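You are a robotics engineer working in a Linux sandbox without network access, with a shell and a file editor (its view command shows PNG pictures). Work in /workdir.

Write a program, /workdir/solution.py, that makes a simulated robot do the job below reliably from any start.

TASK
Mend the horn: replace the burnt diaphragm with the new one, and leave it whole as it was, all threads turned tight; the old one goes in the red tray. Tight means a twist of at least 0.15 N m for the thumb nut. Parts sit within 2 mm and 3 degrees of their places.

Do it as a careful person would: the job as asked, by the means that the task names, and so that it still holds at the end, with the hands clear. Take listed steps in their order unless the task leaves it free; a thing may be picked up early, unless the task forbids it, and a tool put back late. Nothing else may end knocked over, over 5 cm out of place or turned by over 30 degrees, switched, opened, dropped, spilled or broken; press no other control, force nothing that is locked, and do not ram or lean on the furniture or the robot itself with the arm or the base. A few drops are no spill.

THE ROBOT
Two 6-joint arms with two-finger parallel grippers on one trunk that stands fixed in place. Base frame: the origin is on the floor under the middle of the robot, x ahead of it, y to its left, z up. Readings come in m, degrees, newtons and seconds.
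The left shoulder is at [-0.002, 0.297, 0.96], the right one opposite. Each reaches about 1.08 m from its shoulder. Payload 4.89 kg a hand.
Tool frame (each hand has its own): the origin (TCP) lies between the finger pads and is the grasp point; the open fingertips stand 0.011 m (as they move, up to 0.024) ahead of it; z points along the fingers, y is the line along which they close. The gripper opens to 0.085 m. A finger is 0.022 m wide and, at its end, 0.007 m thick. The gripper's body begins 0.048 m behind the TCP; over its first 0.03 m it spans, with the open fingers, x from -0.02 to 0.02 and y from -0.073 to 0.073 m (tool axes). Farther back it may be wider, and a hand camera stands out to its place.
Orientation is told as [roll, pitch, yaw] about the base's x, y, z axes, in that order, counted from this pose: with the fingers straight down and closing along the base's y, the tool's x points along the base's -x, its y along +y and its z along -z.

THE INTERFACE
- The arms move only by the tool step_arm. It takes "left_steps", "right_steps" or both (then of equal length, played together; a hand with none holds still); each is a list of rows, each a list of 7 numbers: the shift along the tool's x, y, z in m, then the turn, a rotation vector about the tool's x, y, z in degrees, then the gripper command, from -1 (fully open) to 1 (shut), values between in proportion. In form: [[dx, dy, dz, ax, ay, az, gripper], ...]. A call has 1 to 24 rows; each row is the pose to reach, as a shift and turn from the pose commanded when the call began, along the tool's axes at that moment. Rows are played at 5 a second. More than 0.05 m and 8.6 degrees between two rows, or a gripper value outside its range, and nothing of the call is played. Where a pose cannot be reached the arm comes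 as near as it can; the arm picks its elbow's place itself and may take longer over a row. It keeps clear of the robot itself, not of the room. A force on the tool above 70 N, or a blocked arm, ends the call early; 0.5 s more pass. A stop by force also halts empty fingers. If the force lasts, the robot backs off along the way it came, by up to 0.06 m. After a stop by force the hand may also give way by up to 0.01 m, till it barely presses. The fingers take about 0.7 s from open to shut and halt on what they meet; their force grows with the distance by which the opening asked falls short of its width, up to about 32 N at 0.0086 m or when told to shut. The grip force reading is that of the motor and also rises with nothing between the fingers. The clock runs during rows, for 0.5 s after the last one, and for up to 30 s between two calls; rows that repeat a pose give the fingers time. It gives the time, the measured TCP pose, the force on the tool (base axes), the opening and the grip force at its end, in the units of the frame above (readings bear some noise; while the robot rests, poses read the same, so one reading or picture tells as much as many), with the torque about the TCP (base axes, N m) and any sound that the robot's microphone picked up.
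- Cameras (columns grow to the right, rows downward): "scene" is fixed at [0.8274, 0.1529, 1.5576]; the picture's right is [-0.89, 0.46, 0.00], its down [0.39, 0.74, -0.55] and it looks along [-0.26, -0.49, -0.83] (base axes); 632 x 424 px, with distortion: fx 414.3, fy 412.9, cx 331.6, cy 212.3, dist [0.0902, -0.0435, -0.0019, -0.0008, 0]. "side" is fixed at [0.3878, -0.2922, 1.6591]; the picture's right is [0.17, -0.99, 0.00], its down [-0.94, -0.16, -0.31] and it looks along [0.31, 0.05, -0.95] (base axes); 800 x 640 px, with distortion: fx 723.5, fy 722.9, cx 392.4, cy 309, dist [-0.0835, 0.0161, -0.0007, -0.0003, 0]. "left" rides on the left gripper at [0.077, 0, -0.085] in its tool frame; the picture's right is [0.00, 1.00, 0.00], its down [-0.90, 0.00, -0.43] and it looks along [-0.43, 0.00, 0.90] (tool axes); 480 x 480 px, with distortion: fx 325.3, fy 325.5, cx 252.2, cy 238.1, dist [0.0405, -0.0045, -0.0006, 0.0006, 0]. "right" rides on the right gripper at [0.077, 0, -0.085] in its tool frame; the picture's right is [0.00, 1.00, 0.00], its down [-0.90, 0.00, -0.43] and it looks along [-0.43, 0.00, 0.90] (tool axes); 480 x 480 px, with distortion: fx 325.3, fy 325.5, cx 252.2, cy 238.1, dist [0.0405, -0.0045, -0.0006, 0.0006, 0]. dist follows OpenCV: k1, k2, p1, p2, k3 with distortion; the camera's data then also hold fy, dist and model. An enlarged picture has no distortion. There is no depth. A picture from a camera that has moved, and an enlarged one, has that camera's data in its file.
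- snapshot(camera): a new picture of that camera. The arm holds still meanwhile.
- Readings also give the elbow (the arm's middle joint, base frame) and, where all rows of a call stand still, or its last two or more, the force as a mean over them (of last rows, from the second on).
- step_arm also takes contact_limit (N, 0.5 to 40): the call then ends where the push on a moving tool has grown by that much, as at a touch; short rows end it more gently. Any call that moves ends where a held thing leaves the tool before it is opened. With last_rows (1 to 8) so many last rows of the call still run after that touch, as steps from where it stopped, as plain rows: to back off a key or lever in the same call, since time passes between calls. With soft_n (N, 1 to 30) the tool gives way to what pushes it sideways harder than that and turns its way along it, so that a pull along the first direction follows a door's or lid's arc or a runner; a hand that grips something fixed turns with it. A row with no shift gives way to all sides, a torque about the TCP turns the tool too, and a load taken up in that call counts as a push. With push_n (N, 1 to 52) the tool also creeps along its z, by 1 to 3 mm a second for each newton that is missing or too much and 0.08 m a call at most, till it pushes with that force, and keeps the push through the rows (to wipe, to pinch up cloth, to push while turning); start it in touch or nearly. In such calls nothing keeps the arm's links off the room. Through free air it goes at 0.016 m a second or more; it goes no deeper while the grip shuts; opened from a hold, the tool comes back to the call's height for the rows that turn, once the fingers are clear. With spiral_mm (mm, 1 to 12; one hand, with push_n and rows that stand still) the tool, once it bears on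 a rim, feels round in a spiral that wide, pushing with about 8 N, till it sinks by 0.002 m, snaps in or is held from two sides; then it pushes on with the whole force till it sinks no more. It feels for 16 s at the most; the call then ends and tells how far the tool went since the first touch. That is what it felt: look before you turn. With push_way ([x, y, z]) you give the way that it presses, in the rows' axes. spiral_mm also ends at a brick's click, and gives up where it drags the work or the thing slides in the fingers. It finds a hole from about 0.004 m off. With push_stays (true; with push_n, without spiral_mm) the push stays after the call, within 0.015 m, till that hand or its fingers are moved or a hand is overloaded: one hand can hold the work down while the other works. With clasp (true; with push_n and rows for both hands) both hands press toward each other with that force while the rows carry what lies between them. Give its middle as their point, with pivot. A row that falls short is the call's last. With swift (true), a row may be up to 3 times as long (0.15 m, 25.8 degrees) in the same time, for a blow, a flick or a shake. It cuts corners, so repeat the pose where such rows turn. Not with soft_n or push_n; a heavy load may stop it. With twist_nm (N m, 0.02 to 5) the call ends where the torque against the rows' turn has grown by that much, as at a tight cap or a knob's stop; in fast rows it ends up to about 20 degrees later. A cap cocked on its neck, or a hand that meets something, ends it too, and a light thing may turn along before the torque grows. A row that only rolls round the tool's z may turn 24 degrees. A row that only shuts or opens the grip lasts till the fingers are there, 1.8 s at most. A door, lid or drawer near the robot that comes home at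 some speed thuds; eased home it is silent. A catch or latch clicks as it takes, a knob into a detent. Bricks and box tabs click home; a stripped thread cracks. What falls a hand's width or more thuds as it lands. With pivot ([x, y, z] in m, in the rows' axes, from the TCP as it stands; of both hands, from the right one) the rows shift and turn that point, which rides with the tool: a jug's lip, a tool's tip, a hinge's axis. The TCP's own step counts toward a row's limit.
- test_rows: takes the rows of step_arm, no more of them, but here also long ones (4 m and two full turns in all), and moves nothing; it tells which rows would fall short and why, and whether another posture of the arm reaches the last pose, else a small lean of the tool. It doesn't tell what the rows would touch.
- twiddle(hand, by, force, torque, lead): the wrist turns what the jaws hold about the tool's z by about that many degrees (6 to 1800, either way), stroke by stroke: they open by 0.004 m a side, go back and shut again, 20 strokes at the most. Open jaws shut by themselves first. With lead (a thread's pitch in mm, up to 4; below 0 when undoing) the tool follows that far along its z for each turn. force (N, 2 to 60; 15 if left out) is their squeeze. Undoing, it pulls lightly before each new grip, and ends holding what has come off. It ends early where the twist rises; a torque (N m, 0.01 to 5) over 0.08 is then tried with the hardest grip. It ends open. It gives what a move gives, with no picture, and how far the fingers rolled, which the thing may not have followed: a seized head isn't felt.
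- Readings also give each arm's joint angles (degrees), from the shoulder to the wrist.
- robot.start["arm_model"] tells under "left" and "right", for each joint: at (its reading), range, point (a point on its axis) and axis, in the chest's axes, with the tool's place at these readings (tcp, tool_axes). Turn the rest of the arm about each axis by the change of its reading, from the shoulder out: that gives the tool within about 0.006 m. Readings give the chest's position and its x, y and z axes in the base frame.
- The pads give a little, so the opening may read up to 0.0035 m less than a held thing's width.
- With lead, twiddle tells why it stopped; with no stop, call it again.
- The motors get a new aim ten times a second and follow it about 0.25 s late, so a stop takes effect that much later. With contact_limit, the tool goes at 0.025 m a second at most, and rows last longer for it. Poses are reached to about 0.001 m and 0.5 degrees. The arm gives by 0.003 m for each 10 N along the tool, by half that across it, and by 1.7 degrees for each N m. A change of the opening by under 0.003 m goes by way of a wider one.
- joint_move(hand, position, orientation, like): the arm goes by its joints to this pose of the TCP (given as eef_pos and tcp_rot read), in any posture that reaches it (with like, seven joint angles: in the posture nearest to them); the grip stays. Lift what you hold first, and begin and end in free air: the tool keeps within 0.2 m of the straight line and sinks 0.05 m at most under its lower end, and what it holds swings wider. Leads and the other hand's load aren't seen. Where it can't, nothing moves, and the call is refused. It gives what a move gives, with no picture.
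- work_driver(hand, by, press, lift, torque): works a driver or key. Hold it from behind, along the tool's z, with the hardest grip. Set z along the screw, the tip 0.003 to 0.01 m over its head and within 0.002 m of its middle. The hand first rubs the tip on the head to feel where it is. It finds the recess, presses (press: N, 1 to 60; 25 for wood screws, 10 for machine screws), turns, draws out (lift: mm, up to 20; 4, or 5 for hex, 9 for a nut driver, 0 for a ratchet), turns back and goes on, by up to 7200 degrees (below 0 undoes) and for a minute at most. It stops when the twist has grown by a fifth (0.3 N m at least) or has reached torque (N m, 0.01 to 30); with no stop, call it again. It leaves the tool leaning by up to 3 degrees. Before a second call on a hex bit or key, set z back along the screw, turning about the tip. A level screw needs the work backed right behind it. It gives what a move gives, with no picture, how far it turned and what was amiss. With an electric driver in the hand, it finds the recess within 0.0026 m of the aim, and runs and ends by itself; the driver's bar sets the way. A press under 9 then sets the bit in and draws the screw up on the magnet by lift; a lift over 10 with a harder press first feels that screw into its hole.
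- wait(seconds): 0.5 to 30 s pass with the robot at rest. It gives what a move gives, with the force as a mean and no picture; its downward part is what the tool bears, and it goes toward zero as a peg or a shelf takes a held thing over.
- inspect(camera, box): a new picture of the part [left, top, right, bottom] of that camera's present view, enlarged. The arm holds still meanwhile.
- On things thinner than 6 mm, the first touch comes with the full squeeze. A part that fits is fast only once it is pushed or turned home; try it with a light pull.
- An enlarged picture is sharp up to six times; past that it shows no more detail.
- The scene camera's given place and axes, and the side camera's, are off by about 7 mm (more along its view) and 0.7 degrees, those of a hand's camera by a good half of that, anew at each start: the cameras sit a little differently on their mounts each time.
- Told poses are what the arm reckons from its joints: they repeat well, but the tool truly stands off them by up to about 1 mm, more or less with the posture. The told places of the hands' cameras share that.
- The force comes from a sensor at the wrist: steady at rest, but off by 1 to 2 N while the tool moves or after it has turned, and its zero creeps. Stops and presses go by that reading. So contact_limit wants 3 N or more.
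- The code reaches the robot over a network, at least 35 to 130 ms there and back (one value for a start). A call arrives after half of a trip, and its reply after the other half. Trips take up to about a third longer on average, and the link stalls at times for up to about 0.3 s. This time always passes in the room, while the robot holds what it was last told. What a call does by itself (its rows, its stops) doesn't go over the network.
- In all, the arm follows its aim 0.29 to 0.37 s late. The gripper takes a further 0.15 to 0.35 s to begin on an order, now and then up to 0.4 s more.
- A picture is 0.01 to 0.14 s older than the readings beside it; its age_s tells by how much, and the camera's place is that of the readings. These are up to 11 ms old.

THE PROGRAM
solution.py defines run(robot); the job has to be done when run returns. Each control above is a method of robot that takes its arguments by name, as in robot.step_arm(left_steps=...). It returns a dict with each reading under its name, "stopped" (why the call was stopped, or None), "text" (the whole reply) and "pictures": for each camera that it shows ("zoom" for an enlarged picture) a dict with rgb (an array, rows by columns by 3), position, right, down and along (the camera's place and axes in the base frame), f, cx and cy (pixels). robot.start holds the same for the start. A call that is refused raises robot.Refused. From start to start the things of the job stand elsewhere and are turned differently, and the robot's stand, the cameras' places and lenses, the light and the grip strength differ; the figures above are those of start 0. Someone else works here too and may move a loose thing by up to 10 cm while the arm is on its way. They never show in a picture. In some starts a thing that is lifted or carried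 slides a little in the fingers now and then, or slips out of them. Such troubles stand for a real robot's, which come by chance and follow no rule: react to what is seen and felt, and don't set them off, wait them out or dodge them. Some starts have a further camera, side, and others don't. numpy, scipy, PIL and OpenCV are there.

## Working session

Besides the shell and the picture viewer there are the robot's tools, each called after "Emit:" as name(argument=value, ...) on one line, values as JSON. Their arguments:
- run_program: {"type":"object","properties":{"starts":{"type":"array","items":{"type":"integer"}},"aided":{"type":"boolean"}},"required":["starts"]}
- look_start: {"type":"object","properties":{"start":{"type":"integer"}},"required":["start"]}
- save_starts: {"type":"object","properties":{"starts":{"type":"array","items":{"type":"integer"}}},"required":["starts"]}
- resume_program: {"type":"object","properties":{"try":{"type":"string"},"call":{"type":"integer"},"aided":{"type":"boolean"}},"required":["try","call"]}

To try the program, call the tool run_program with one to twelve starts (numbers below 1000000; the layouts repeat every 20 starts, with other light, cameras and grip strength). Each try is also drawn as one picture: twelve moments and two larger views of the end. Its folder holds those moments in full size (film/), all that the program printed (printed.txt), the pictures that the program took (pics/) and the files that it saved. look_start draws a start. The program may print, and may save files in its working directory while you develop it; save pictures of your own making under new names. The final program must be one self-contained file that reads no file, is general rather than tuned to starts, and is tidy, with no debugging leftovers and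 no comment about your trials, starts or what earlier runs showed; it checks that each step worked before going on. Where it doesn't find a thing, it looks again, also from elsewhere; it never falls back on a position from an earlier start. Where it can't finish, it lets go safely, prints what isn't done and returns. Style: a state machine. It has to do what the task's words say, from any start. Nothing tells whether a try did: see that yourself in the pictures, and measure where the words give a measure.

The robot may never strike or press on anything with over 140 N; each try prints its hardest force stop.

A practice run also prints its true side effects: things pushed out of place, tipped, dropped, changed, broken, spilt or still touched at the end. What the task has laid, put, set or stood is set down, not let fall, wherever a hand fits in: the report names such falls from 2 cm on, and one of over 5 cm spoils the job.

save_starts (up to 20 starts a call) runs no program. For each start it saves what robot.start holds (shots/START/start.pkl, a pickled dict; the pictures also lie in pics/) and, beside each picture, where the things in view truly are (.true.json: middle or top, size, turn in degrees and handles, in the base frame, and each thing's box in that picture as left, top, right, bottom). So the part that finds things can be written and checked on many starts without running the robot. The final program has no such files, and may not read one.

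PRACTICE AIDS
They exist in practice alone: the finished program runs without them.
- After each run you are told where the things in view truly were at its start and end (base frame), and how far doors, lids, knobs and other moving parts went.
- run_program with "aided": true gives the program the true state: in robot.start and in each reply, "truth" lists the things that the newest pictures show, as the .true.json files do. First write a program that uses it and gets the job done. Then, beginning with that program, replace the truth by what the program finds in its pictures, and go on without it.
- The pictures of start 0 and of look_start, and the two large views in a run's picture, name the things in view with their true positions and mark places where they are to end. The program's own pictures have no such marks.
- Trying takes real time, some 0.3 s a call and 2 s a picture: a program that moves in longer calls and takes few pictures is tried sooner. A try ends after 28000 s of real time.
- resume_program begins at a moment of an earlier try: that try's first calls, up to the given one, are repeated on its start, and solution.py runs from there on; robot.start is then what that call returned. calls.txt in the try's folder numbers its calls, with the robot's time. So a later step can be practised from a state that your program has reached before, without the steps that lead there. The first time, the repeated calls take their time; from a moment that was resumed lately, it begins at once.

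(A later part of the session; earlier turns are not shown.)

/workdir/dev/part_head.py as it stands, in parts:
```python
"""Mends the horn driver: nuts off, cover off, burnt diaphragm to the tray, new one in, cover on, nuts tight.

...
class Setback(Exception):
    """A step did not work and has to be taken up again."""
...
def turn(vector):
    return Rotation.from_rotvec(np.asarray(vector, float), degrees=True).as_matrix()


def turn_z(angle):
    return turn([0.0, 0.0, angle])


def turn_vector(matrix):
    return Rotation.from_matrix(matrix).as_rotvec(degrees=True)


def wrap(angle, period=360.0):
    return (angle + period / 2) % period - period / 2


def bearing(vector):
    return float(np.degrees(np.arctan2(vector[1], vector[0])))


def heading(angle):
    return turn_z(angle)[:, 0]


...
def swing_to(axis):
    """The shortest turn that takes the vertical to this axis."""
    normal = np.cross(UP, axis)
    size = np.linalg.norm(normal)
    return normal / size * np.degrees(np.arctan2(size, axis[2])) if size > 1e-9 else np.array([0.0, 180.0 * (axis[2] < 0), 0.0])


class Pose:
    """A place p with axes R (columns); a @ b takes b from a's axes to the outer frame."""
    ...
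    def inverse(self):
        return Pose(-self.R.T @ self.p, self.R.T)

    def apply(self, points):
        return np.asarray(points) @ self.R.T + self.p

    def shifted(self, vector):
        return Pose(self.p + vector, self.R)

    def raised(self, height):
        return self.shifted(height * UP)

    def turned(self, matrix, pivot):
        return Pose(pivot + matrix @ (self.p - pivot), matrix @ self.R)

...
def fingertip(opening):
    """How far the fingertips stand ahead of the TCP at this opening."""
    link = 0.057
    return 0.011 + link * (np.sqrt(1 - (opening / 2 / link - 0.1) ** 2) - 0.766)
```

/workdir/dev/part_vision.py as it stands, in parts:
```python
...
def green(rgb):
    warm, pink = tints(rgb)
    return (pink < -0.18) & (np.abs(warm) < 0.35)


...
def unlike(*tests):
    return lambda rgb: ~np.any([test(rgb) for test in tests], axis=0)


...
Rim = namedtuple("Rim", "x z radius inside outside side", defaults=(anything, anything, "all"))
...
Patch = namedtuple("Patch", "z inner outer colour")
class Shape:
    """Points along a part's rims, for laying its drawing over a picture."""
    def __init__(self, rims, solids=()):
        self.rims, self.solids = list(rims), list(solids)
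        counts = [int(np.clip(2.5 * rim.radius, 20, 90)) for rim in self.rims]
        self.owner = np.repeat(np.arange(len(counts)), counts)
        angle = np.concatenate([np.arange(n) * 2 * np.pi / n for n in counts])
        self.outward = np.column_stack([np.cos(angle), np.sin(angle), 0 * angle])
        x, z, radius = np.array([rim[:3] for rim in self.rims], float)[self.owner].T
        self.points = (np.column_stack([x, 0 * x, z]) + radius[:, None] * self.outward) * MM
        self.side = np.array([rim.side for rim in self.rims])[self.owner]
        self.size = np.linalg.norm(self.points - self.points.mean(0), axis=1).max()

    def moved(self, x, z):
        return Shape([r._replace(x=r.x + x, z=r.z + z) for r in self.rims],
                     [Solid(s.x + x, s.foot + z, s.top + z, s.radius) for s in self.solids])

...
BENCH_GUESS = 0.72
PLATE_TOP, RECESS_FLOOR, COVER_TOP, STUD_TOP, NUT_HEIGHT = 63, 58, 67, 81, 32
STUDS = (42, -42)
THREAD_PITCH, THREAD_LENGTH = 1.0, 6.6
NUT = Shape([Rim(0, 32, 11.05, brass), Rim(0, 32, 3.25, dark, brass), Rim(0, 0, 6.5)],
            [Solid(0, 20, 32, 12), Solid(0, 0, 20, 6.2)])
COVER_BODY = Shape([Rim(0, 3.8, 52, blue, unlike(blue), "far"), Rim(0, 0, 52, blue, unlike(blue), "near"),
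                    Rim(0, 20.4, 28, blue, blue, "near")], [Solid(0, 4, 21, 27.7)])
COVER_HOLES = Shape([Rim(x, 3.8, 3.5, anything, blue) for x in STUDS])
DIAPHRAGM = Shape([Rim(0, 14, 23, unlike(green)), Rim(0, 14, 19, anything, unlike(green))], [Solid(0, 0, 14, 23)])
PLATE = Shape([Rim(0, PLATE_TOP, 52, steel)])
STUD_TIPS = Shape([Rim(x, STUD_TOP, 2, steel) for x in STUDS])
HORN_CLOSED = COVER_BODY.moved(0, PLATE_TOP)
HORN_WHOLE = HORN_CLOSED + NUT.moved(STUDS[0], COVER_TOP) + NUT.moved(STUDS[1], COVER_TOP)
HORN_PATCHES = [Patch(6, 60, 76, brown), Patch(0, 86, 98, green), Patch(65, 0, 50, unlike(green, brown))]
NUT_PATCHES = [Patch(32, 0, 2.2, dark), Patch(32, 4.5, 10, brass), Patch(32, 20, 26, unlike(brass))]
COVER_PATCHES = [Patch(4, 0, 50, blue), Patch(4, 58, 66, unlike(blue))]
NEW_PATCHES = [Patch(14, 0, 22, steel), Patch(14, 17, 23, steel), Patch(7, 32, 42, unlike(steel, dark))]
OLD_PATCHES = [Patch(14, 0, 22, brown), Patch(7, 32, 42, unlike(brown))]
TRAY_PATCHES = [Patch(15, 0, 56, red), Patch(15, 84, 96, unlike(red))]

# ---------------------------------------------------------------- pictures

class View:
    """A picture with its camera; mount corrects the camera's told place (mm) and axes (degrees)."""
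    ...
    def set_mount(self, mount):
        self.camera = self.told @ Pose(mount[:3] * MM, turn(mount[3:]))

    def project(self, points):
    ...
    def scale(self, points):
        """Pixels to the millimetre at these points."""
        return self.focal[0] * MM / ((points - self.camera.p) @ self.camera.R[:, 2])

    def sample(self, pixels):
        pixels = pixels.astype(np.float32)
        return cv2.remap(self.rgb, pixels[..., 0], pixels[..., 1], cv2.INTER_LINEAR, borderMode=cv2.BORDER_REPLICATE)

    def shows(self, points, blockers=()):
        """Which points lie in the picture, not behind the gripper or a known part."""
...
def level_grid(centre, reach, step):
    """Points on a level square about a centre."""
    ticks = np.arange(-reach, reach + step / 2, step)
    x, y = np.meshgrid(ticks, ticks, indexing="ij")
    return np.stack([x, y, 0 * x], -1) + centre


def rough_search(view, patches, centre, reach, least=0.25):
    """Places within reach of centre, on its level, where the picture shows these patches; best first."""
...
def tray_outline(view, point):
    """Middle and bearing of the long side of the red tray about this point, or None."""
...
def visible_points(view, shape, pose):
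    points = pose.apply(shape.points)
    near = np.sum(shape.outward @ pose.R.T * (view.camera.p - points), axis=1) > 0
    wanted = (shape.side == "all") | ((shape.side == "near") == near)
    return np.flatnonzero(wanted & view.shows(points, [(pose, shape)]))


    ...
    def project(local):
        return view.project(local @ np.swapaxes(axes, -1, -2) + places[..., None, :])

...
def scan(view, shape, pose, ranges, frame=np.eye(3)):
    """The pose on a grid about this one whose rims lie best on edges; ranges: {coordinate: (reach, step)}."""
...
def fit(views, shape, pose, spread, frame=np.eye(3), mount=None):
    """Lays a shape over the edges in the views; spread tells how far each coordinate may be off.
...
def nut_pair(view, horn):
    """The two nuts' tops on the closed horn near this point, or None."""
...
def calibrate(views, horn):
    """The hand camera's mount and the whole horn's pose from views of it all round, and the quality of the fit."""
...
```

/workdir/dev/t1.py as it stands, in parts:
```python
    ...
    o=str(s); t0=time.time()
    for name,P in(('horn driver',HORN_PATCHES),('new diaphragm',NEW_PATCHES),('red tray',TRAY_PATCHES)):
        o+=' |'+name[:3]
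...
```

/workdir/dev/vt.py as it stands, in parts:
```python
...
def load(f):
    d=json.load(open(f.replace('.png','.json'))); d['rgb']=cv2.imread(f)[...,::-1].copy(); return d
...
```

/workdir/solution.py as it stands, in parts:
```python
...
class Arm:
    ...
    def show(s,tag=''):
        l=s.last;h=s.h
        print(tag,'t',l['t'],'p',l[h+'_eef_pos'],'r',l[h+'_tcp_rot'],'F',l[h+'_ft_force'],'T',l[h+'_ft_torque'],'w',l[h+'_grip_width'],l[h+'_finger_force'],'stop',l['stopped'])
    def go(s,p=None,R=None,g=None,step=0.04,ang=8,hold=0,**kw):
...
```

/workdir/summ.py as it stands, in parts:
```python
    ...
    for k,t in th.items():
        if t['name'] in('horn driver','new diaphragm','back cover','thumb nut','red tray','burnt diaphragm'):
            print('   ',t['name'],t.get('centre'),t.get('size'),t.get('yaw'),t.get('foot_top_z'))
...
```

```bash
cd /workdir; python3 - <<'E'
s=open('dev/part_vision.py').read()
s=s.replace("Patch(7, 32, 42, unlike(steel, dark))]","Patch(7, 32, 42, green)]")
s=s.replace('STUD_TIPS = Shape([Rim(x, STUD_TOP, 2, steel) for x in STUDS])\n','STUD = Shape([Rim(0, STUD_TOP, 2, steel)] + [Rim(0, z, 2.5, anything, anything, "flank") for z in (69, 71, 73, 75, 77, 79)])\n')
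s=s.replace('''    near = np.sum(shape.outward @ pose.R.T * (view.camera.p - points), axis=1) > 0
    wanted = (shape.side == "all") | ((shape.side == "near") == near)
''','''    sight = ((view.camera.p - points) @ pose.R)[:, :2]
    facing = np.sum(shape.outward[:, :2] * sight, axis=1) / (np.linalg.norm(sight, axis=1) + 1e-9)
    wanted = np.select([shape.side == "near", shape.side == "far", shape.side == "flank"],
                       [facing > 0, facing <= 0, np.abs(facing) < 0.2], True)
''')
s=s.replace("        self.size = np.linalg.norm(self.points - self.points.mean(0), axis=1).max()\n","")
open('dev/part_vision.py','w').write(s)
E
cat > dev/part_arm.py <<'E'
# ---------------------------------------------------------------- one arm

class Arm:
    """Moves one arm, keeps track of its commanded pose, and takes its hand camera's pictures."""

    FULL_OPENING = 0.085
    MAX_ROWS = 24
    ROLL_RANGE = 158.0
    LINKS, SIDE_STEP, WRIST, HAND = 0.805, 0.127, 0.1, 0.242

    def __init__(self, robot, side):
        self.robot, self.side = robot, side
        self.reply = robot.start
        self.base = np.array(robot.start["chest position"]) + robot.start["arm_model"][side]["point"][0]
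        self.outboard = 1 if side == "left" else -1
        self.aim = self.pose
        self.asked_opening = self.opening
        self.mount = np.zeros(6)
        self.last_picture = robot.start["pictures"][side] if "pictures" in robot.start else robot.start[side]

    def reading(self, name):
        return self.reply[f"{self.side}_{name}"]

    @property
    def pose(self):
        return Pose(self.reading("eef_pos"), Rotation.from_euler("xyz", self.reading("tcp_rot"), degrees=True).as_matrix() @ FINGERS_DOWN)

    @property
    def opening(self):
        return self.reading("grip_width")

    def distance(self, point):
        return gap(point, self.base)

    def easy_yaw(self, point):
        """The hand's yaw over this point with the wrist in the middle of its range."""
        return bearing(point - self.base) + self.outboard * np.degrees(np.arcsin(min(1.0, self.SIDE_STEP / self.distance(point))))

    def reaches(self, pose):
        flange = pose.p - self.HAND * pose.R[:, 2]
        forward = heading(self.easy_yaw(flange))
        lean = np.arctan2(pose.R[:, 2] @ forward, -pose.R[2, 2])
        out = (flange - self.base) @ forward - self.WRIST * np.cos(lean)
        return np.hypot(out, flange[2] - self.base[2] - self.WRIST * np.sin(lean)) < self.LINKS

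    def pose_at(self, point, yaw, offset=(0, 0, 0), lean=0.0):
        """The pose that has the point at this offset in the tool's axes, leaning outward no more than the reach asks."""
        across = heading(self.easy_yaw(point) - 90)
        for more in range(0, 47, 2):
            axes = turn(across * (lean + more)) @ turn_z(yaw) @ FINGERS_DOWN
            pose = Pose(point - axes @ offset, axes)
            if self.reaches(pose):
                return pose
        raise Setback("a place is out of reach")

    def within_reach(self, pose):
        """This pose, drawn in toward the shoulder as far as needed."""
        inward = -heading(bearing(pose.p - self.base))
        return next((p for p in (pose.shifted(k * 0.005 * inward) for k in range(60)) if self.reaches(p)), pose)

    def send(self, poses, openings=None, **limits):
        """Plays up to 24 poses; tells whether the call was stopped."""
        openings = openings or [self.asked_opening] * len(poses)
        back = self.aim.inverse()
        rows = [[*(back @ pose).p, *turn_vector((back @ pose).R), np.clip(1 - 2 * opening / self.FULL_OPENING, -1, 1)]
                for pose, opening in zip(poses, openings)]
        self.reply = self.robot.step_arm(**{f"{self.side}_steps": np.round(rows, 6).tolist()}, **limits)
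        self.asked_opening = openings[-1]
        stop = self.reply["stopped"]
        if "out of reach" in self.reply["text"]:
            note(self.reply["text"].split("\n")[-1])  # DEV
            self.aim = self.pose
            raise Setback("the arm fell short of a pose")
        if stop and "asked" not in stop:
            self.aim = self.pose
            raise Setback(stop)
        self.aim = self.nearest_on([self.aim, *poses]) if stop else poses[-1]
        if "push_n" in limits:
            self.aim = Pose(self.pose.p, self.aim.R)
        return bool(stop)

    def nearest_on(self, path):
        """The pose along a path that is nearest to the measured one."""
        measured = self.pose
        poses = [Pose(a.p + share * (b.p - a.p), turn(share * turn_vector(b.R @ a.R.T)) @ a.R)
                 for a, b in zip(path, path[1:]) for share in np.linspace(0, 1, 11)]
        return min(poses, key=lambda q: np.sum(((q.p - measured.p) / MM) ** 2) + np.sum(turn_vector(q.R @ measured.R.T) ** 2))

    def play(self, poses, **limits):
        return any(self.send(poses[i:i + self.MAX_ROWS], **limits) for i in range(0, len(poses), self.MAX_ROWS))

    def line_to(self, goal, step):
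        """Poses along the straight line to the goal, the wrist rolling the way that its range allows."""
        def split(pose):
            upright = Pose(pose.p, pose.R @ FINGERS_DOWN)
            easy = self.easy_yaw(pose.p)
            return np.r_[pose.p, swing_to(upright.R[:, 2]), easy + wrap(upright.yaw - easy)]

        start, change = split(self.aim), split(goal) - split(self.aim)
        count = max(np.linalg.norm(change[:3]) / step, (np.linalg.norm(change[3:6]) + abs(change[6])) / 8.0, 1)
        stations = start + np.linspace(0, 1, int(np.ceil(count)) + 1)[1:, None] * change
        return [Pose(s[:3], turn(s[3:6]) @ turn_z(s[6]) @ FINGERS_DOWN) for s in stations]

    def move(self, goal, opening=None, step=0.035):
        """A move through free air; what is measured at its end corrects the tracked aim."""
        if opening is not None:
            self.asked_opening = opening
        far = np.linalg.norm(goal.p - self.aim.p) > 0.003
        self.play(self.line_to(goal, step) + [goal])
        if far:
            measured = self.pose
            self.aim = Pose((self.aim.p + measured.p) / 2, turn(turn_vector(measured.R @ self.aim.R.T) / 2) @ self.aim.R)

    def feel(self, goal, step=0.001, force=4.0):
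        """Moves toward the goal; tells whether it touched something on the way."""
        return self.play(self.line_to(goal, step), contact_limit=force)

    def travel(self, goal, level, opening=None):
        """Up to the level, across, and down to the goal."""
        if gap(goal.p, self.aim.p) > 0.012 or np.linalg.norm(turn_vector(goal.R @ self.aim.R.T)) > 10:
            if self.aim.p[2] < level - 0.003:
                self.move(self.within_reach(self.aim.raised(level - self.aim.p[2])))
            if goal.p[2] < level - 0.003:
                self.move(self.within_reach(goal.raised(level - goal.p[2])), opening)
        self.move(goal, opening)

    def grip(self, opening):
        self.send([self.aim] * 3, [opening] * 3)

    def revolution(self, angle, rise, pivot=None):
        """Poses that turn the hand about an upright axis, anticlockwise from above, rising as they go."""
        upright = self.aim.R[2, 2] < -np.cos(np.radians(1.0))
        axis = -self.aim.R[:, 2] if upright else UP
        pivot = self.aim.p if pivot is None else pivot
        shares = np.linspace(0, 1, int(np.ceil(abs(angle) / (23.0 if upright else 8.0))) + 1)[1:]
        return [self.aim.turned(turn(axis * angle * share), pivot).raised(rise * share) for share in shares]

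    @property
    def roll(self):
        """The hand's yaw counted from the middle of the wrist's range."""
        return wrap(Pose(self.aim.p, self.aim.R @ FINGERS_DOWN).yaw - self.easy_yaw(self.aim.p))

    def view(self, picture):
        return View(picture, self.mount, self.pose, self.opening)

    def snapshot(self):
        self.reply = self.robot.snapshot(camera=self.side)
        return self.view(self.reply["pictures"][self.side])

    def close_up(self, points, margin):
        """An enlarged picture of these points and a margin (mm) round them."""
        picture = self.last_picture
        view = View(picture)
        view.told = self.pose @ self.camera_in_hand
        view.set_mount(self.mount)
        pixels, size = view.project(points), picture["rgb"].shape[0]
        half = np.ptp(pixels, axis=0).max() / 2 + margin * view.scale(points).max()
        half = float(np.clip(half, size / 12, size / 2))
        middle = np.clip((pixels.min(0) + pixels.max(0)) / 2, half, size - half)
        self.reply = self.robot.inspect(camera=self.side, box=[int(v) for v in (*(middle - half), *(middle + half))])
        note("   pic", self.reply["t"])  # DEV
        return self.view(self.reply["pictures"]["zoom"])


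E
python3 - <<'E'
s=open('/workdir/dev/part_arm.py').read()
s=s.replace('''        self.last_picture = robot.start["pictures"][side] if "pictures" in robot.start else robot.start[side]
''','''        self.lens = robot.start["pictures"][side]
        self.camera_in_hand = self.pose.inverse() @ View(self.lens).told
''')
s=s.replace('''        picture = self.last_picture
        view = View(picture)
''','''        view = View(self.lens)
''').replace('picture["rgb"].shape[0]','view.rgb.shape[0]').replace('        note("   pic", self.reply["t"])  # DEV\n','')
open('/workdir/dev/part_arm.py','w').write(s)
E
cat > dev/part_job.py <<'E'
# ---------------------------------------------------------------- things on the bench

class Part:
    """A loose part: how it looks, how it is gripped (mm), and where it was last seen."""

    def __init__(self, name, shape, patches, width, opening, tip_height, room):
        self.name, self.shape, self.patches = name, shape, patches
        self.width, self.opening, self.tip_height, self.room = (value * MM for value in (width, opening, tip_height, room))
        self.pose = None
        self.in_hand = None


class BenchMap:
    """Where the bench has been seen bare."""

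    STEP = 0.004

    def __init__(self, centre):
        self.points = level_grid(centre, 0.6, self.STEP)
        self.bare = np.zeros(self.points.shape[:2], bool)

    def update(self, view):
        seen = view.shows(self.points)
        bare = green(view.sample(view.project(self.points))) | ~seen
        bare = cv2.morphologyEx(bare.astype(np.uint8), cv2.MORPH_CLOSE, np.ones((3, 3))) > 0
        self.bare[seen] = bare[seen]

    def distances(self, point):
        return np.linalg.norm((self.points - point)[..., :2], axis=-1)

    def occupy(self, point, radius):
        self.bare[self.distances(point) < radius] = False

    def room(self):
        return cv2.distanceTransform(self.bare.astype(np.uint8), cv2.DIST_L2, 5) * self.STEP

    def room_at(self, point):
        return self.room().flat[self.distances(point).argmin()]

    def clutter(self, point, yaw, radius):
        """How much stands where the fingers and the camera would come, gripping at this point with this yaw."""
        local = (self.points[~self.bare] - point) @ turn_z(yaw)
        x, y = local[:, 0], np.abs(local[:, 1])
        fingers = (np.abs(x) < 0.022) & (y < 0.078) & (np.hypot(x, y) > radius + 0.012)
        camera = (x < -0.045) & (x > -0.11) & (y < 0.035)
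        return fingers.sum() + 0.2 * camera.sum()


# ---------------------------------------------------------------- the job

class Job:
    CARRY_HEIGHT = 0.16
    SURVEY_HEIGHT = 0.32
    ENOUGH_EDGES = 0.6
    TIGHT, AIMED_TWIST = 0.15, 0.24

    def __init__(self, robot):
        self.robot = robot
        self.arms = [Arm(robot, "left"), Arm(robot, "right")]
        self.arm = None
        self.bench = BENCH_GUESS
        self.map = None
        self.horn = None
        self.nuts = [Part(f"thumb nut {k + 1}", NUT, NUT_PATCHES, 23.4, 38, 19.5, 55) for k in range(2)]
        self.cover = Part("back cover", COVER_BODY + COVER_HOLES, COVER_PATCHES, 56, 70, 7, 82)
        self.old = Part("burnt diaphragm", DIAPHRAGM, OLD_PATCHES, 46, 60, 6.8, 70)
        self.new = Part("new diaphragm", DIAPHRAGM, NEW_PATCHES, 46, 60, 6.8, 70)
        self.mounted = {self.cover, self.old, *self.nuts}
        self.held = None
        self.tray = None

    # ---- looking

    def on_bench(self, point):
        return np.array([point[0], point[1], self.bench])

    def travel(self, goal, opening=None):
        self.arm.travel(goal, self.bench + self.CARRY_HEIGHT, opening)

    def with_blockers(self, view):
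        if self.held:
            view.blockers.append((self.arm.pose @ self.held.in_hand, self.held.shape))
        return view

    def snapshot(self):
        view = self.with_blockers(self.arm.snapshot())
        if self.map:
            self.map.update(view)
        return view

    def close_up(self, shape, pose, margin=9):
        return self.arm.close_up(pose.apply(shape.points), margin)

    def overlook(self, point, height):
        """A picture from above with the point well in view."""
        point = self.on_bench(point)
        self.travel(self.arm.pose_at(point, self.arm.easy_yaw(point), (0.02, 0, height)))
        return self.snapshot()

    def fixed_views(self):
        for camera in ("scene", "side"):
            if camera in self.robot.start["pictures"]:
                yield View(self.robot.snapshot(camera=camera)["pictures"][camera])

    def sightings(self, patches, near=None):
        """Likely places of a thing, in ever wider looks: near its last place, where the fixed cameras see it, all round."""
        def places():
            if near is not None:
                yield near
            hints = [hint for view in self.fixed_views() for hint in rough_search(view, patches, self.horn.p, 0.6)]
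            yield from (point for point, _ in sorted(hints, key=lambda hint: -hint[1])[:3])
            easy = self.arm.easy_yaw(self.horn.p)
            yield from (self.horn.p + 0.22 * heading(easy + angle) for angle in (90, -90, 180))

        for place in places():
            if self.arm.distance(place) < 1.1:
                view = self.overlook(place, self.SURVEY_HEIGHT)
                yield from (point for point, _ in rough_search(view, patches, self.on_bench(place), 0.25, 0.35)[:2])

    def measure(self, part, guess):
        """The pose of a part standing near the guess, from a close-up; None if it isn't there."""
        view = self.close_up(part.shape, guess)
        if part is self.cover:
            pose, _ = fit([view], COVER_BODY, scan(view, COVER_BODY, guess, {0: (7, 0.7), 1: (7, 0.7)}), [2, 2, 0.2, 0, 0, 0])
            pose = scan(view, COVER_HOLES + Shape(COVER_BODY.rims[2:], COVER_BODY.solids), pose, {5: (90, 0.5)})
        else:
            pose = scan(view, part.shape, guess, {0: (7, 0.5), 1: (7, 0.5)})
        pose, share = fit([view], part.shape, pose, [2, 2, 0.2, 0, 0, 2 * (part is self.cover)])
        note("   measure", part.name, pose, share, view=view, draw=[(part.shape, pose)])  # DEV
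        return pose if share > self.ENOUGH_EDGES else None

    def horn_shapes(self):
        """The horn's round body and its two studs or nuts, as it now is."""
        body = HORN_CLOSED if self.cover in self.mounted else PLATE
        first, second = (NUT.moved(x, COVER_TOP) if nut in self.mounted else STUD.moved(x, 0) for nut, x in zip(self.nuts, STUDS))
        return body, first + second

    def measure_horn(self, yaw_reach):
        """Brings the horn's pose up to date from a close-up; gives the view, or None if it isn't there."""
        body, posts = self.horn_shapes()
        view = self.with_blockers(self.close_up(body + posts, self.horn))
        pose, share = fit([view], body, scan(view, body, self.horn, {0: (7, 0.7), 1: (7, 0.7)}), [2, 2, 0.2, 0, 0, 0])
        pose = scan(view, posts, pose, {5: (yaw_reach, 0.4)})
        pose, _ = fit([view], body + posts, pose, [1, 1, 0.2, 0, 0, 1])
        _, post_share = fit([view], posts, pose, [0.5, 0.5, 0, 0, 0, 0.5])
        note("   horn", pose, share, post_share, view=view, draw=[(body + posts, pose)])  # DEV
        if share < self.ENOUGH_EDGES or post_share < 0.25:
            return None
        self.horn = Pose(self.on_bench(pose.p), pose.R)
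        return view

    def look_at_horn(self, viewpoint, opening=None):
        """Measures the horn from viewpoint(), a pose that goes with the horn's; searches for it if it has been moved."""
        self.travel(viewpoint(), opening)
        view = self.measure_horn(8)
        if view:
            return view
        for point in self.sightings(HORN_PATCHES, self.horn.p):
            self.horn = Pose(point, self.horn.R)
            self.travel(self.arm.pose_at(point, self.arm.easy_yaw(point), (0.04, 0, 0.25)))
            if self.measure_horn(90):
                self.travel(viewpoint(), opening)
                view = self.measure_horn(8)
                if view:
                    return view
        raise Setback("the horn was not found")

    def seat_of(self, part):
        """Where a part belongs on the horn."""
        if part in self.nuts:
            return self.horn @ Pose(np.array([STUDS[self.nuts.index(part)], 0, COVER_TOP]) * MM)
        return self.horn.raised((PLATE_TOP if part is self.cover else RECESS_FLOOR) * MM)

    def across_studs(self, pose):
        """The hand's yaw that closes the fingers across the line of the studs."""
        easy = self.arm.easy_yaw(pose.p)
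        return easy + wrap(pose.yaw - easy, 180)

    # ---- handling

    def grip_pose(self, part, pose, yaw):
        """The hand's pose for gripping an upright part, the fingertips clear of what it stands on."""
        tip = (0, 0, fingertip(part.width))
        return self.arm.pose_at(pose.p + part.tip_height * UP, yaw, tip)

    def hover_pose(self, part, pose, yaw, height=0.045):
        return self.arm.within_reach(self.grip_pose(part, pose, yaw).raised(height))

    def close_on(self, part, pose, yaw):
        """Lowers the open fingers round a part and shuts them."""
        goal = self.grip_pose(part, pose, yaw)
        self.arm.move(goal.raised(0.022), part.opening)
        if self.arm.feel(goal, step=0.004, force=5):
            self.arm.move(goal.raised(0.03))
            raise Setback(f"the fingers met something beside the {part.name}")
        self.arm.grip(0.0)
        if abs(self.arm.opening - part.width) > 0.003:
            self.let_go(part)
            raise Setback(f"the fingers missed the {part.name}")
        part.pose = pose

    def lift(self, part, height):
        """Takes up the gripped part; tells whether it came free."""
        start = self.arm.aim
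        part.in_hand = self.arm.pose.inverse() @ part.pose
        part.in_hand.p[1] = 0.0
        if self.arm.feel(start.raised(height), step=0.002, force=8):
            self.arm.move(start)
            return False
        self.held = part
        self.mounted.discard(part)
        self.check_hold()
        return True

    def check_hold(self):
        if abs(self.arm.opening - self.held.width) > 0.004:
            raise Setback(f"the {self.held.name} has left the fingers")

    def measure_hold(self):
        """Finds how the held part now sits between the fingers."""
        self.check_hold()
        part = self.held
        view = self.close_up(part.shape, self.arm.pose @ part.in_hand)
        tool = self.arm.pose
        expected = tool @ part.in_hand
        roll = 1.0 * (part is self.cover)
        pose = scan(view, part.shape, expected, {0: (3, 0.4), 1: (1.2, 0.4)}, tool.R)
        free, free_share = fit([view], part.shape, pose, [3, 1, 3, 0.3, 5, roll], tool.R)
        pose, share = fit([view], part.shape, pose, [1, 1, 0.2, 0, 0, roll], tool.R)
        note("   hold", part.name, "expected", part.in_hand, "tight", tool.inverse() @ pose, share, "free", tool.inverse() @ free, free_share, view=view, draw=[(part.shape, pose)])  # DEV
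        if share < self.ENOUGH_EDGES or share < free_share - 0.08:
            pose = scan(view, part.shape, expected, {0: (10, 0.6), 2: (8, 2), 4: (20, 4)}, tool.R)
            pose, share = fit([view], part.shape, pose, [3, 1, 3, 0.3, 5, 3 * roll], tool.R)
            note("   SLID", tool.inverse() @ pose, share, view=view, draw=[(part.shape, pose)])  # DEV
        if share < self.ENOUGH_EDGES:
            raise Setback(f"the {part.name} cannot be made out in the fingers")
        part.in_hand = tool.inverse() @ pose

    def holding_at(self, point, yaw):
        """The hand's pose that stands the held part upright on this point."""
        axes = turn_z(yaw) @ FINGERS_DOWN
        axes = turn(swing_to(axes @ self.held.in_hand.R[:, 2])).T @ axes
        return Pose(point - axes @ self.held.in_hand.p, axes)

    def let_go(self, part):
        """Opens the fingers and draws them up clear of the part."""
        if self.held:
            part.pose, self.held = self.arm.pose @ part.in_hand, None
        self.arm.grip(part.opening)
        self.arm.move(self.arm.within_reach(self.arm.aim.raised(0.045)), step=0.015)

    def touch_down(self, goal, above):
        """Lowers the hand from above the goal until it bears on something; gives the height left."""
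        self.arm.move(goal.raised(above), step=0.015)
        self.check_hold()
        self.arm.feel(goal.raised(-0.005), step=0.0012)
        left = self.arm.pose.p[2] - goal.p[2]
        note("   touch", round(left / MM, 1), "xy off", np.round((self.arm.pose.p - goal.p)[:2] / MM, 1), self.arm.reading("ft_force"))  # DEV
        return left

    def insert(self, goal, depth, play):
        """Feeds the held part down into its seat, which takes it by depth, trying round about if it lands on the rim."""
        offsets = [np.zeros(3)] + [play * heading(angle) for angle in (0, 180, 90, 270)]
        for offset in offsets:
            left = self.touch_down(goal.shifted(offset), depth + 0.004)
            for _ in range(3):
                if 0.0015 < left < depth - 0.0012:
                    self.arm.feel(goal.shifted(offset).raised(-0.003), step=0.0012, force=7)
                    left = self.arm.pose.p[2] - goal.p[2]
                    note("   push on", round(left / MM, 1))  # DEV
            self.check_hold()
            if left <= 0.0015:
                return
            self.arm.move(self.arm.aim.raised(depth + 0.004 - left), step=0.004)
        raise Setback(f"the {self.held.name} does not go into its seat")

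    def free_spot(self, part):
        """A bare place on the bench with room round it, near the horn and in easy reach."""
        from_horn, from_arm = self.map.distances(self.horn.p), self.map.distances(self.arm.base)
        room = self.map.room()
        cost = from_horn - 1.5 * np.minimum(room, part.room + 0.03)
        cost[(room < part.room) | (from_horn < 0.15) | (from_arm > 0.8) | (from_arm < 0.42)] = np.inf
        return self.map.points[np.unravel_index(cost.argmin(), cost.shape)] if np.isfinite(cost.min()) else None

    def find(self, part):
        """Finds a part standing on the bench and hovers over it; gives its pose and the yaw to grip it with."""
        def guesses():
            if part.pose is not None:
                yield part.pose
            axes = np.eye(3) if part.pose is None else turn_z(part.pose.yaw)
            yield from (Pose(point, axes) for point in self.sightings(part.patches, part.pose and part.pose.p))

        for guess in guesses():
            guess = Pose(self.on_bench(guess.p), turn_z(guess.yaw))
            if any(other is not part and other.pose and gap(other.pose.p, guess.p) < 0.015 for other in self.nuts):
                continue
            self.travel(self.hover_pose(part, guess, self.grip_yaw(part, guess)), part.opening)
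            pose = self.measure(part, guess)
            if pose:
                return pose, self.grip_yaw(part, pose)
        raise Setback(f"the {part.name} was not found")

    def grip_yaw(self, part, pose):
        if part is self.cover:
            return self.across_studs(pose)
        easy = self.arm.easy_yaw(pose.p)
        if self.arm.distance(pose.p) > 0.86:
            return easy
        return min((easy + more for more in range(-90, 91, 15)),
                   key=lambda yaw: self.map.clutter(pose.p, yaw, part.width / 2) + 0.1 * abs(yaw - easy))

    # ---- the states

    def find_horn(self):
        centre = np.array([0.65, 0.0, self.bench])
        views = [View(picture) for picture in self.robot.start["pictures"].values()]
        hints = sorted((hint for view in views for hint in rough_search(view, HORN_PATCHES, centre, 0.75)), key=lambda hint: -hint[1])
        places = [point for point, _ in hints[:2]] + [centre + [0, y, 0] for y in (-0.3, 0.0, 0.3)]
        for place in places:
            self.choose_arm(place)
            view = self.overlook(place, self.SURVEY_HEIGHT)
            for point, _ in rough_search(view, HORN_PATCHES, place, 0.25):
                pair = nut_pair(view, point)
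                if pair is not None:
                    self.horn = Pose(self.on_bench(pair.mean(0)), turn_z(bearing(pair[0] - pair[1])))
                    self.choose_arm(point)
                    return
        raise Setback("the horn was not found")

    def choose_arm(self, point):
        """The nearer arm is to work; the other one is drawn back."""
        arm, idle = sorted(self.arms, key=lambda candidate: candidate.distance(point))
        if arm is not self.arm:
            self.arm = arm
            rest = Pose([idle.base[0] + 0.34, idle.base[1], self.bench + 0.43], FINGERS_DOWN)
            idle.travel(rest, rest.p[2])
            arm.move(arm.aim.raised(max(0.0, self.bench + self.SURVEY_HEIGHT - arm.aim.p[2])))

    def calibrate_camera(self):
        top = self.horn.p + COVER_TOP * MM * UP
        easy = self.arm.easy_yaw(top)
        views = []
        for roll, lean, distance in ((0, 18, 0.12), (-80, 0, 0.1), (-20, -12, 0.1), (40, 0, 0.16), (100, 0, 0.1)):
            self.travel(self.arm.pose_at(top, easy + roll, (0, 0, distance), lean), Arm.FULL_OPENING)
            views.append(self.close_up(HORN_WHOLE, self.horn, 14))
        mount, pose, share = calibrate(views, self.horn)
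        note("   mount", mount.round(2), pose, share, view=views[0], draw=[(HORN_WHOLE, pose)])  # DEV
        if share < self.ENOUGH_EDGES:
            raise Setback("the hand camera could not be calibrated on the horn")
        self.arm.mount, self.horn, self.bench = mount, pose, pose.p[2]
        self.map = BenchMap(pose.p)
        view = self.overlook(pose.p, self.SURVEY_HEIGHT + 0.04)
        for point, _ in rough_search(view, NEW_PATCHES, pose.p, 0.45, 0.5)[:1]:
            self.new.pose = Pose(point)
        for point, _ in rough_search(view, TRAY_PATCHES, pose.p, 0.45, 0.5)[:1]:
            self.tray = point

    def grip_mounted_nut(self, nut, roll):
        """Shuts the fingers on a nut that sits on its stud, the wrist at this roll; gives the nut's height over its seat."""
        def yaw():
            return self.arm.easy_yaw(self.seat_of(nut).p) + roll

        self.travel(self.hover_pose(nut, self.seat_of(nut), yaw(), 0.035), nut.opening)
        pose = self.measure_nut(nut)
        if pose is None:
            self.look_at_horn(lambda: self.hover_pose(nut, self.seat_of(nut), yaw(), 0.06), nut.opening)
            self.travel(self.hover_pose(nut, self.seat_of(nut), yaw(), 0.035))
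            pose = self.measure_nut(nut)
        if pose is None:
            raise Setback(f"the {nut.name} is not on its stud")
        self.close_on(nut, pose, yaw())
        return pose.p[2] - self.seat_of(nut).p[2]

    def measure_nut(self, nut):
        """The pose of a nut on its stud, at whatever height it has been turned to."""
        seat = self.seat_of(nut)
        view = self.close_up(NUT, seat.raised(0.003))
        pose = scan(view, NUT, seat.raised(0.003), {0: (3, 0.5), 1: (3, 0.5), 2: (4, 1)})
        pose, share = fit([view], NUT, pose, [1, 1, 2, 0, 0, 0])
        note("   nut on stud", pose, share, "off seat", np.round((pose.p - seat.p) / MM, 2), view=view, draw=[(NUT, pose)])  # DEV
        return pose if share > self.ENOUGH_EDGES and gap(pose.p, seat.p) < 0.004 else None

    def stroke(self, nut, direction, **limits):
        """Turns the gripped nut as far as the wrist goes (+1 undoes); tells whether the twist stopped it."""
        angle = direction * Arm.ROLL_RANGE - self.arm.roll
        stopped = self.arm.play(self.arm.revolution(angle, angle / 360 * THREAD_PITCH * MM), **limits)
        note("   stroke", self.arm.pose, self.arm.reading("ft_force"), self.arm.reading("ft_torque"), self.arm.opening, stopped)  # DEV
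        return stopped

    def grip_anew(self, nut, roll):
        """Opens the fingers, rolls the wrist back and shuts them again."""
        back = self.arm.revolution(roll - self.arm.roll, 0.0)
        poses = [self.arm.aim, *back, back[-1], back[-1]]
        self.arm.send(poses, [nut.width + 0.01] * (len(poses) - 2) + [0.0, 0.0])
        if abs(self.arm.opening - nut.width) > 0.003:
            self.let_go(nut)
            raise Setback(f"the {nut.name} is no longer between the fingers")

    def undo_nut(self, nut):
        height = self.grip_mounted_nut(nut, -Arm.ROLL_RANGE)
        nut.in_hand = self.arm.pose.inverse() @ nut.pose
        needed = int(np.ceil((THREAD_LENGTH - height / MM) / THREAD_PITCH * 180 / Arm.ROLL_RANGE))
        for count in range(1, max(needed, 1) + 3):
            self.stroke(nut, +1)
            nut.pose = self.arm.pose @ nut.in_hand
            if count >= needed and self.lift(nut, 0.014):
                return
            self.grip_anew(nut, -Arm.ROLL_RANGE)
        self.let_go(nut)
        raise Setback(f"the {nut.name} does not come off")

    def take_out(self, part):
        """Lifts the cover or the burnt diaphragm off the horn."""
        self.look_at_horn(lambda: self.hover_pose(part, self.seat_of(part), self.across_studs(self.horn), 0.06), part.opening)
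        self.close_on(part, self.seat_of(part), self.across_studs(self.horn))
        if not self.lift(part, 0.024):
            self.let_go(part)
            raise Setback(f"the {part.name} does not come free")

    def fetch(self, part):
        pose, yaw = self.find(part)
        self.close_on(part, pose, yaw)
        if not self.lift(part, 0.01):
            self.let_go(part)
            raise Setback(f"the {part.name} does not come free")
        if self.arm.pose.R[2, 2] > -np.cos(np.radians(5)):
            self.set_aside(part)
            self.fetch(part)

    def set_aside(self, part):
        """Stands the held part on a bare place of the bench."""
        for _ in range(4):
            spot = self.free_spot(part)
            if spot is None:
                self.overlook(self.horn.p, self.SURVEY_HEIGHT + 0.04)
                continue
            yaw = self.arm.easy_yaw(spot)
            self.travel(self.arm.pose_at(spot, yaw, (0.05 if part is self.cover else 0.02, 0, self.CARRY_HEIGHT + 0.02)))
            self.check_hold()
            self.snapshot()
            if self.map.room_at(spot) > part.room - 0.012:
                break
        else:
            raise Setback(f"there is no room for the {part.name}")
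        self.travel(self.holding_at(spot, yaw).raised(0.03))
        self.measure_hold()
        if self.touch_down(self.holding_at(spot, yaw), 0.006) > 0.004:
            self.map.occupy(spot, 0.03)
            raise Setback(f"the {part.name} met something on the bench")
        self.let_go(part)
        self.map.occupy(spot, np.abs(part.shape.points[:, :2]).max())
        part.pose = self.measure(part, Pose(self.on_bench(part.pose.p), turn_z(part.pose.yaw))) or part.pose

    def find_tray(self):
        def guesses():
            if self.tray is not None:
                yield self.tray
            yield from self.sightings(TRAY_PATCHES, self.tray)

        for guess in guesses():
            self.travel(self.arm.pose_at(guess, self.arm.easy_yaw(guess), (0.03, 0, self.CARRY_HEIGHT + 0.02)))
            tray = tray_outline(self.snapshot(), guess)
            if tray:
                self.tray = tray.p
                return tray
        raise Setback("the red tray was not found")

    def bin_old(self, part):
        tray = self.find_tray()
        self.measure_hold()
        easy = self.arm.easy_yaw(tray.p)
        yaw = easy if self.arm.distance(tray.p) > 0.86 else easy + wrap(tray.yaw + 90 - easy, 180)
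        floor = tray.p + 0.004 * UP
        goal = self.holding_at(floor, yaw)
        if not self.arm.reaches(goal.raised(0.04)):
            goal = self.arm.pose_at(floor + 0.01 * UP, yaw, part.in_hand.p).raised(-0.01)
        lowest = (goal @ part.in_hand).apply(part.shape.points * [1, 1, 0])[:, 2].min()
        goal = goal.raised(floor[2] - lowest)
        self.travel(self.arm.within_reach(goal.raised(0.04)))
        if self.arm.feel(goal.raised(0.008), step=0.004) or self.touch_down(goal, 0.006) > 0.006:
            raise Setback("the burnt diaphragm met the tray's edge")
        self.let_go(part)
        if self.measure(part, Pose([*part.pose.p[:2], floor[2]])) is None:
            raise Setback("the burnt diaphragm is not seen in the tray")

    def seat_new(self, part):
        def over_recess():
            return self.holding_at(self.seat_of(part).p, self.across_studs(self.horn))

        self.look_at_horn(lambda: over_recess().raised(0.065).shifted(0.02 * heading(self.across_studs(self.horn))))
        self.travel(over_recess().raised(0.03))
        self.measure_hold()
        self.insert(over_recess(), (PLATE_TOP - RECESS_FLOOR) * MM, 0.0006)
        self.let_go(part)
        pose = self.measure(part, self.seat_of(part))
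        if pose is None or gap(pose.p, self.horn.p) > 0.003:
            raise Setback("the new diaphragm is not in its recess")
        self.mounted.add(part)

    def seat_cover(self, part):
        def over_studs():
            return self.seat_of(part) @ part.in_hand.inverse()

        self.look_at_horn(lambda: self.arm.within_reach(over_studs().raised(0.07).shifted(-0.055 * over_studs().R[:, 0])))
        self.arm.move(over_studs().raised(0.035))
        self.measure_hold()
        self.insert(over_studs(), (STUD_TOP - PLATE_TOP) * MM, 0.001)
        self.let_go(part)
        self.mounted.add(part)
        if not self.measure_horn(8):
            self.mounted.discard(part)
            raise Setback("the back cover is not on its studs")

    def start_nut(self, nut):
        """Sets the held nut on its stud and gives it its first turn."""
        stud = STUD.moved(STUDS[self.nuts.index(nut)], 0)

        def on_thread(point):
            return self.holding_at(point + THREAD_LENGTH * MM * UP, self.arm.easy_yaw(point) + Arm.ROLL_RANGE)

        view = self.look_at_horn(lambda: on_thread(self.seat_of(nut).p).raised(0.04))
        horn, share = fit([view], stud, self.horn, [0.6, 0.6, 0, 0, 0, 0])
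        note("   stud", np.round((horn.p - self.horn.p) / MM, 2), share)  # DEV
        seat = self.seat_of(nut).p + horn.p - self.horn.p
        self.measure_hold()
        self.insert(on_thread(seat), (STUD_TOP - COVER_TOP - THREAD_LENGTH) * MM, 0.0009)
        angle = -Arm.ROLL_RANGE - self.arm.roll
        self.arm.play(self.arm.revolution(angle, 0.0, (self.arm.aim @ nut.in_hand).p), push_n=4, twist_nm=0.12)
        self.let_go(nut)
        self.mounted.add(nut)

    def tighten_nut(self, nut):
        height = self.grip_mounted_nut(nut, Arm.ROLL_RANGE)
        needed = int(np.ceil(max(height, 0) / MM / THREAD_PITCH * 180 / Arm.ROLL_RANGE))
        for _ in range(needed + 3):
            if self.stroke(nut, -1, twist_nm=0.12):
                break
            self.grip_anew(nut, Arm.ROLL_RANGE)
        else:
            self.let_go(nut)
            raise Setback(f"the {nut.name} turns without getting tight")
        self.grip_anew(nut, self.arm.roll + 5 if self.arm.roll < 0 and self.arm.roll > -90 else 0.0)
        rest = self.twist()
        twists = []
        while len(twists) < 12 and sorted([0.0, 0.0] + twists)[-2] < self.AIMED_TWIST:
            poses = self.arm.revolution(-4.0, 0.0)
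            self.arm.send(poses * 3)
            twists.append(self.twist() - rest)
        note("   twists", rest, np.round(twists, 2), self.arm.reply["text"].split("\n")[-1])  # DEV
        self.let_go(nut)
        pose = self.measure_nut(nut)
        if max(twists) < self.TIGHT + 0.03:
            raise Setback(f"the {nut.name} took only {max(twists):.2f} N m")
        if pose is None or pose.p[2] - self.seat_of(nut).p[2] > 0.002:
            raise Setback(f"the {nut.name} has not come down on the cover")

    def twist(self):
        return self.arm.reading("ft_torque")[2]

    def inspect_horn(self):
        self.look_at_horn(lambda: self.arm.pose_at(self.horn.p, self.arm.easy_yaw(self.horn.p), (0, 0, 0.19)), Arm.FULL_OPENING)

    def withdraw(self):
        """Puts down what is still held and takes the hand up out of the way."""
        if self.arm is None:
            return
        if self.held:
            self.set_aside(self.held)
        self.arm.move(self.arm.within_reach(self.arm.aim.raised(max(0.0, self.bench + 0.28 - self.arm.aim.p[2]))))

    def drop_track(self):
        """After a setback: notes if the held part has left the fingers."""
        if self.held and abs(self.arm.opening - self.held.width) > 0.004:
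            self.held.pose, self.held = self.arm.pose @ self.held.in_hand, None


State = namedtuple("State", "goal action part needs_held")


def plan(job):
    """The states in their order. One that needs its part in the hand goes by way of fetching it if it isn't."""
    first, second = job.nuts
    return [
        State("find the horn", job.find_horn, None, False),
        State("calibrate the hand camera", job.calibrate_camera, None, False),
        State("undo the first nut", job.undo_nut, first, False),
        State("set the first nut aside", job.set_aside, first, True),
        State("undo the second nut", job.undo_nut, second, False),
        State("set the second nut aside", job.set_aside, second, True),
        State("lift the cover", job.take_out, job.cover, False),
        State("set the cover aside", job.set_aside, job.cover, True),
        State("lift the burnt diaphragm", job.take_out, job.old, False),
        State("put the burnt diaphragm in the tray", job.bin_old, job.old, True),
        State("seat the new diaphragm", job.seat_new, job.new, True),
        State("seat the cover", job.seat_cover, job.cover, True),
        State("start the first nut", job.start_nut, first, True),
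        State("tighten the first nut", job.tighten_nut, first, False),
        State("start the second nut", job.start_nut, second, True),
        State("tighten the second nut", job.tighten_nut, second, False),
        State("look the horn over", job.inspect_horn, None, False),
    ]


def run(robot):
    job = Job(robot)
    states = plan(job)
    index, setbacks = 0, 0
    job, states, index = dev_resume(robot, job, states)  # DEV
    while index < len(states) and setbacks < 3:
        state = states[index]
        dev_mark(job, index, state)  # DEV
        try:
            if state.needs_held and job.held is not state.part:
                job.fetch(state.part)
            state.action(*[state.part] if state.part else [])
            index, setbacks = index + 1, 0
        except (Setback, robot.Refused) as setback:
            print(f"While trying to {state.goal}: {setback}")
            setbacks += 1
            job.drop_track()
            dev_setback(job)  # DEV
    try:
        job.withdraw()
    except (Setback, robot.Refused) as setback:
        print(f"While withdrawing: {setback}")
    left = [state.goal for state in states[index:]]
    print("Not done: " + "; ".join(left) if left else "The horn is mended.")
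E
cat > dev/part_dev.py <<'E'


import pickle, base64, zlib, io
_D = {"n": 0, "calls": 0}
RESUME = None
def _fmt(a):
    if isinstance(a, Pose):
        R = a.R if a.R[2, 2] > 0 else a.R @ FINGERS_DOWN
        s = swing_to(R[:, 2])
        return "(%.1f %.1f %.1f|%.1f %.1f y%.1f)" % (*(a.p / MM), s[0], s[1], Pose(a.p, R).yaw)
    return "%.2f" % a if isinstance(a, float) else str(a)
def note(*a, view=None, draw=()):
    tag = ""
    if view is not None:
        _D["n"] += 1; tag = "#%d" % _D["n"]
        im = view.rgb[..., ::-1].astype(np.uint8).copy()
        for shape, pose in draw:
            w = visible_points(view, shape, pose)
            for u in view.project(pose.apply(shape.points[w])): cv2.circle(im, (int(round(u[0])), int(round(u[1]))), 1, (0, 0, 255), -1)
        cv2.imwrite("ov_%03d.jpg" % _D["n"], im)
        with open("view_%03d.pkl" % _D["n"], "wb") as f:
            pickle.dump(dict(jpg=cv2.imencode(".png", view.rgb.round().astype(np.uint8))[1], cam=(view.camera.p, view.camera.R), focal=view.focal, centre=view.centre, dist=view.dist,
                             tool=view.tool and (view.tool.p, view.tool.R), opening=view.opening, what=" ".join(map(_fmt, a)), poses=[(p.p, p.R) for _, p in draw]), f)
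    print(*map(_fmt, a), tag, flush=True)
def _enc(v):
    if isinstance(v, Pose): return ("P", v.p.tolist(), v.R.tolist())
    if isinstance(v, np.ndarray): return ("A", v.tolist())
    return ("V", v)
def _dec(t): return Pose(t[1], t[2]) if t[0] == "P" else np.array(t[1]) if t[0] == "A" else t[1]
def dev_mark(job, index, state):
    t = job.arm.reply["t"] if job.arm else 0
    print("== %d %s t=%s calls=%d" % (index, state.goal, t, _D["calls"]), flush=True)
    if job.map is None: return
    parts = [*job.nuts, job.cover, job.old, job.new]
    d = dict(index=index, side=job.arm.side, bench=job.bench, horn=_enc(job.horn), tray=_enc(job.tray), centre=job.map.points.mean((0, 1)).tolist(), bare=np.packbits(job.map.bare).tobytes(),
             parts=[{k: _enc(getattr(p, k)) for k in ("pose", "in_hand")} for p in parts], mounted=[p in job.mounted for p in parts], held=[p is job.held for p in parts],
             arms=[{k: _enc(getattr(a, k)) for k in ("aim", "asked_opening", "mount", "base", "camera_in_hand")} for a in job.arms],
             lens=[{k: _enc(v) for k, v in a.lens.items() if k != "rgb"} for a in job.arms], cams=list(job.robot.start["pictures"]), calls=_D["calls"])
    with open("state_%04d.txt" % _D["calls"], "w") as f: f.write(base64.b64encode(zlib.compress(pickle.dumps(d))).decode())
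    cv2.imwrite("map_%02d.png" % index, job.map.bare.astype(np.uint8) * 255)
def dev_setback(job):
    if job.arm:
        print("   REPLY", job.arm.reply["text"].split("\n")[-2:], job.arm.opening, "calls", _D["calls"])
class _Counting:
    def __init__(s, robot): s._r = robot; s.start = robot.start; s.Refused = robot.Refused
    def __getattr__(s, name):
        def call(**kw):
            r = getattr(s._r, name)(**kw); _D["calls"] += 1
            for l in r["text"].split("\n"):
                if "sound" in l or "heard" in l or "microphone" in l: print("   SOUND", _D["calls"], l)
            return r
        return call
def dev_resume(robot, job, states):
    if RESUME is None: return job, states, 0
    d = _D["state"]
    job.bench, job.horn, job.tray = d["bench"], _dec(d["horn"]), _dec(d["tray"])
    job.map = BenchMap(np.array(d["centre"])); n = job.map.bare.size
    job.map.bare = np.unpackbits(np.frombuffer(d["bare"], np.uint8))[:n].reshape(job.map.bare.shape) > 0
    parts = [*job.nuts, job.cover, job.old, job.new]
    for p, e in zip(parts, d["parts"]):
        for k, v in e.items(): setattr(p, k, _dec(v))
    job.mounted = {p for p, m in zip(parts, d["mounted"]) if m}; job.held = next((p for p, h in zip(parts, d["held"]) if h), None)
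    for a, e in zip(job.arms, d["arms"]):
        for k, v in e.items(): setattr(a, k, _dec(v))
    job.arm = next(a for a in job.arms if a.side == d["side"]); _D["calls"] = d["calls"]
    return job, states, d["index"]
_run = run
def run(robot):
    r = _Counting(robot)
    if RESUME is not None:
        d = _D["state"] = pickle.loads(zlib.decompress(base64.b64decode(RESUME)))
        r.start = dict(robot.start); r.start["arm_model"] = {s: {"point": [[0.06, 0.42 * k, 0]]} for s, k in (("left", 1), ("right", -1))}
        r.start["pictures"] = {c: None for c in d["cams"]}
        for s, l in zip(("left", "right"), d["lens"]): r.start["pictures"][s] = dict({k: _dec(v) for k, v in l.items()}, rgb=np.zeros((480, 480, 3), np.uint8))
    _run(r)
E
cat > dev/build.sh <<'E'
#!/bin/bash
# build.sh [final | RESUME_STATE_FILE]
cd /workdir
if [ "$1" = final ]; then cat dev/part_{head,vision,arm,job}.py | grep -v '# DEV$' > solution.py
else cat dev/part_{head,vision,arm,job,dev}.py > solution.py
  if [ -n "$1" ]; then echo "RESUME = '$(cat $1)'" >> solution.py; fi
fi
python3 -m py_compile solution.py && wc -l solution.py
E
chmod +x dev/build.sh; dev/build.sh; python3 -c "
import pickle
d=pickle.load(open('shots/0/start.pkl','rb')); print(list(d['pictures']))"
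```

```text
1327 solution.py
['scene', 'right', 'left', 'side']
```

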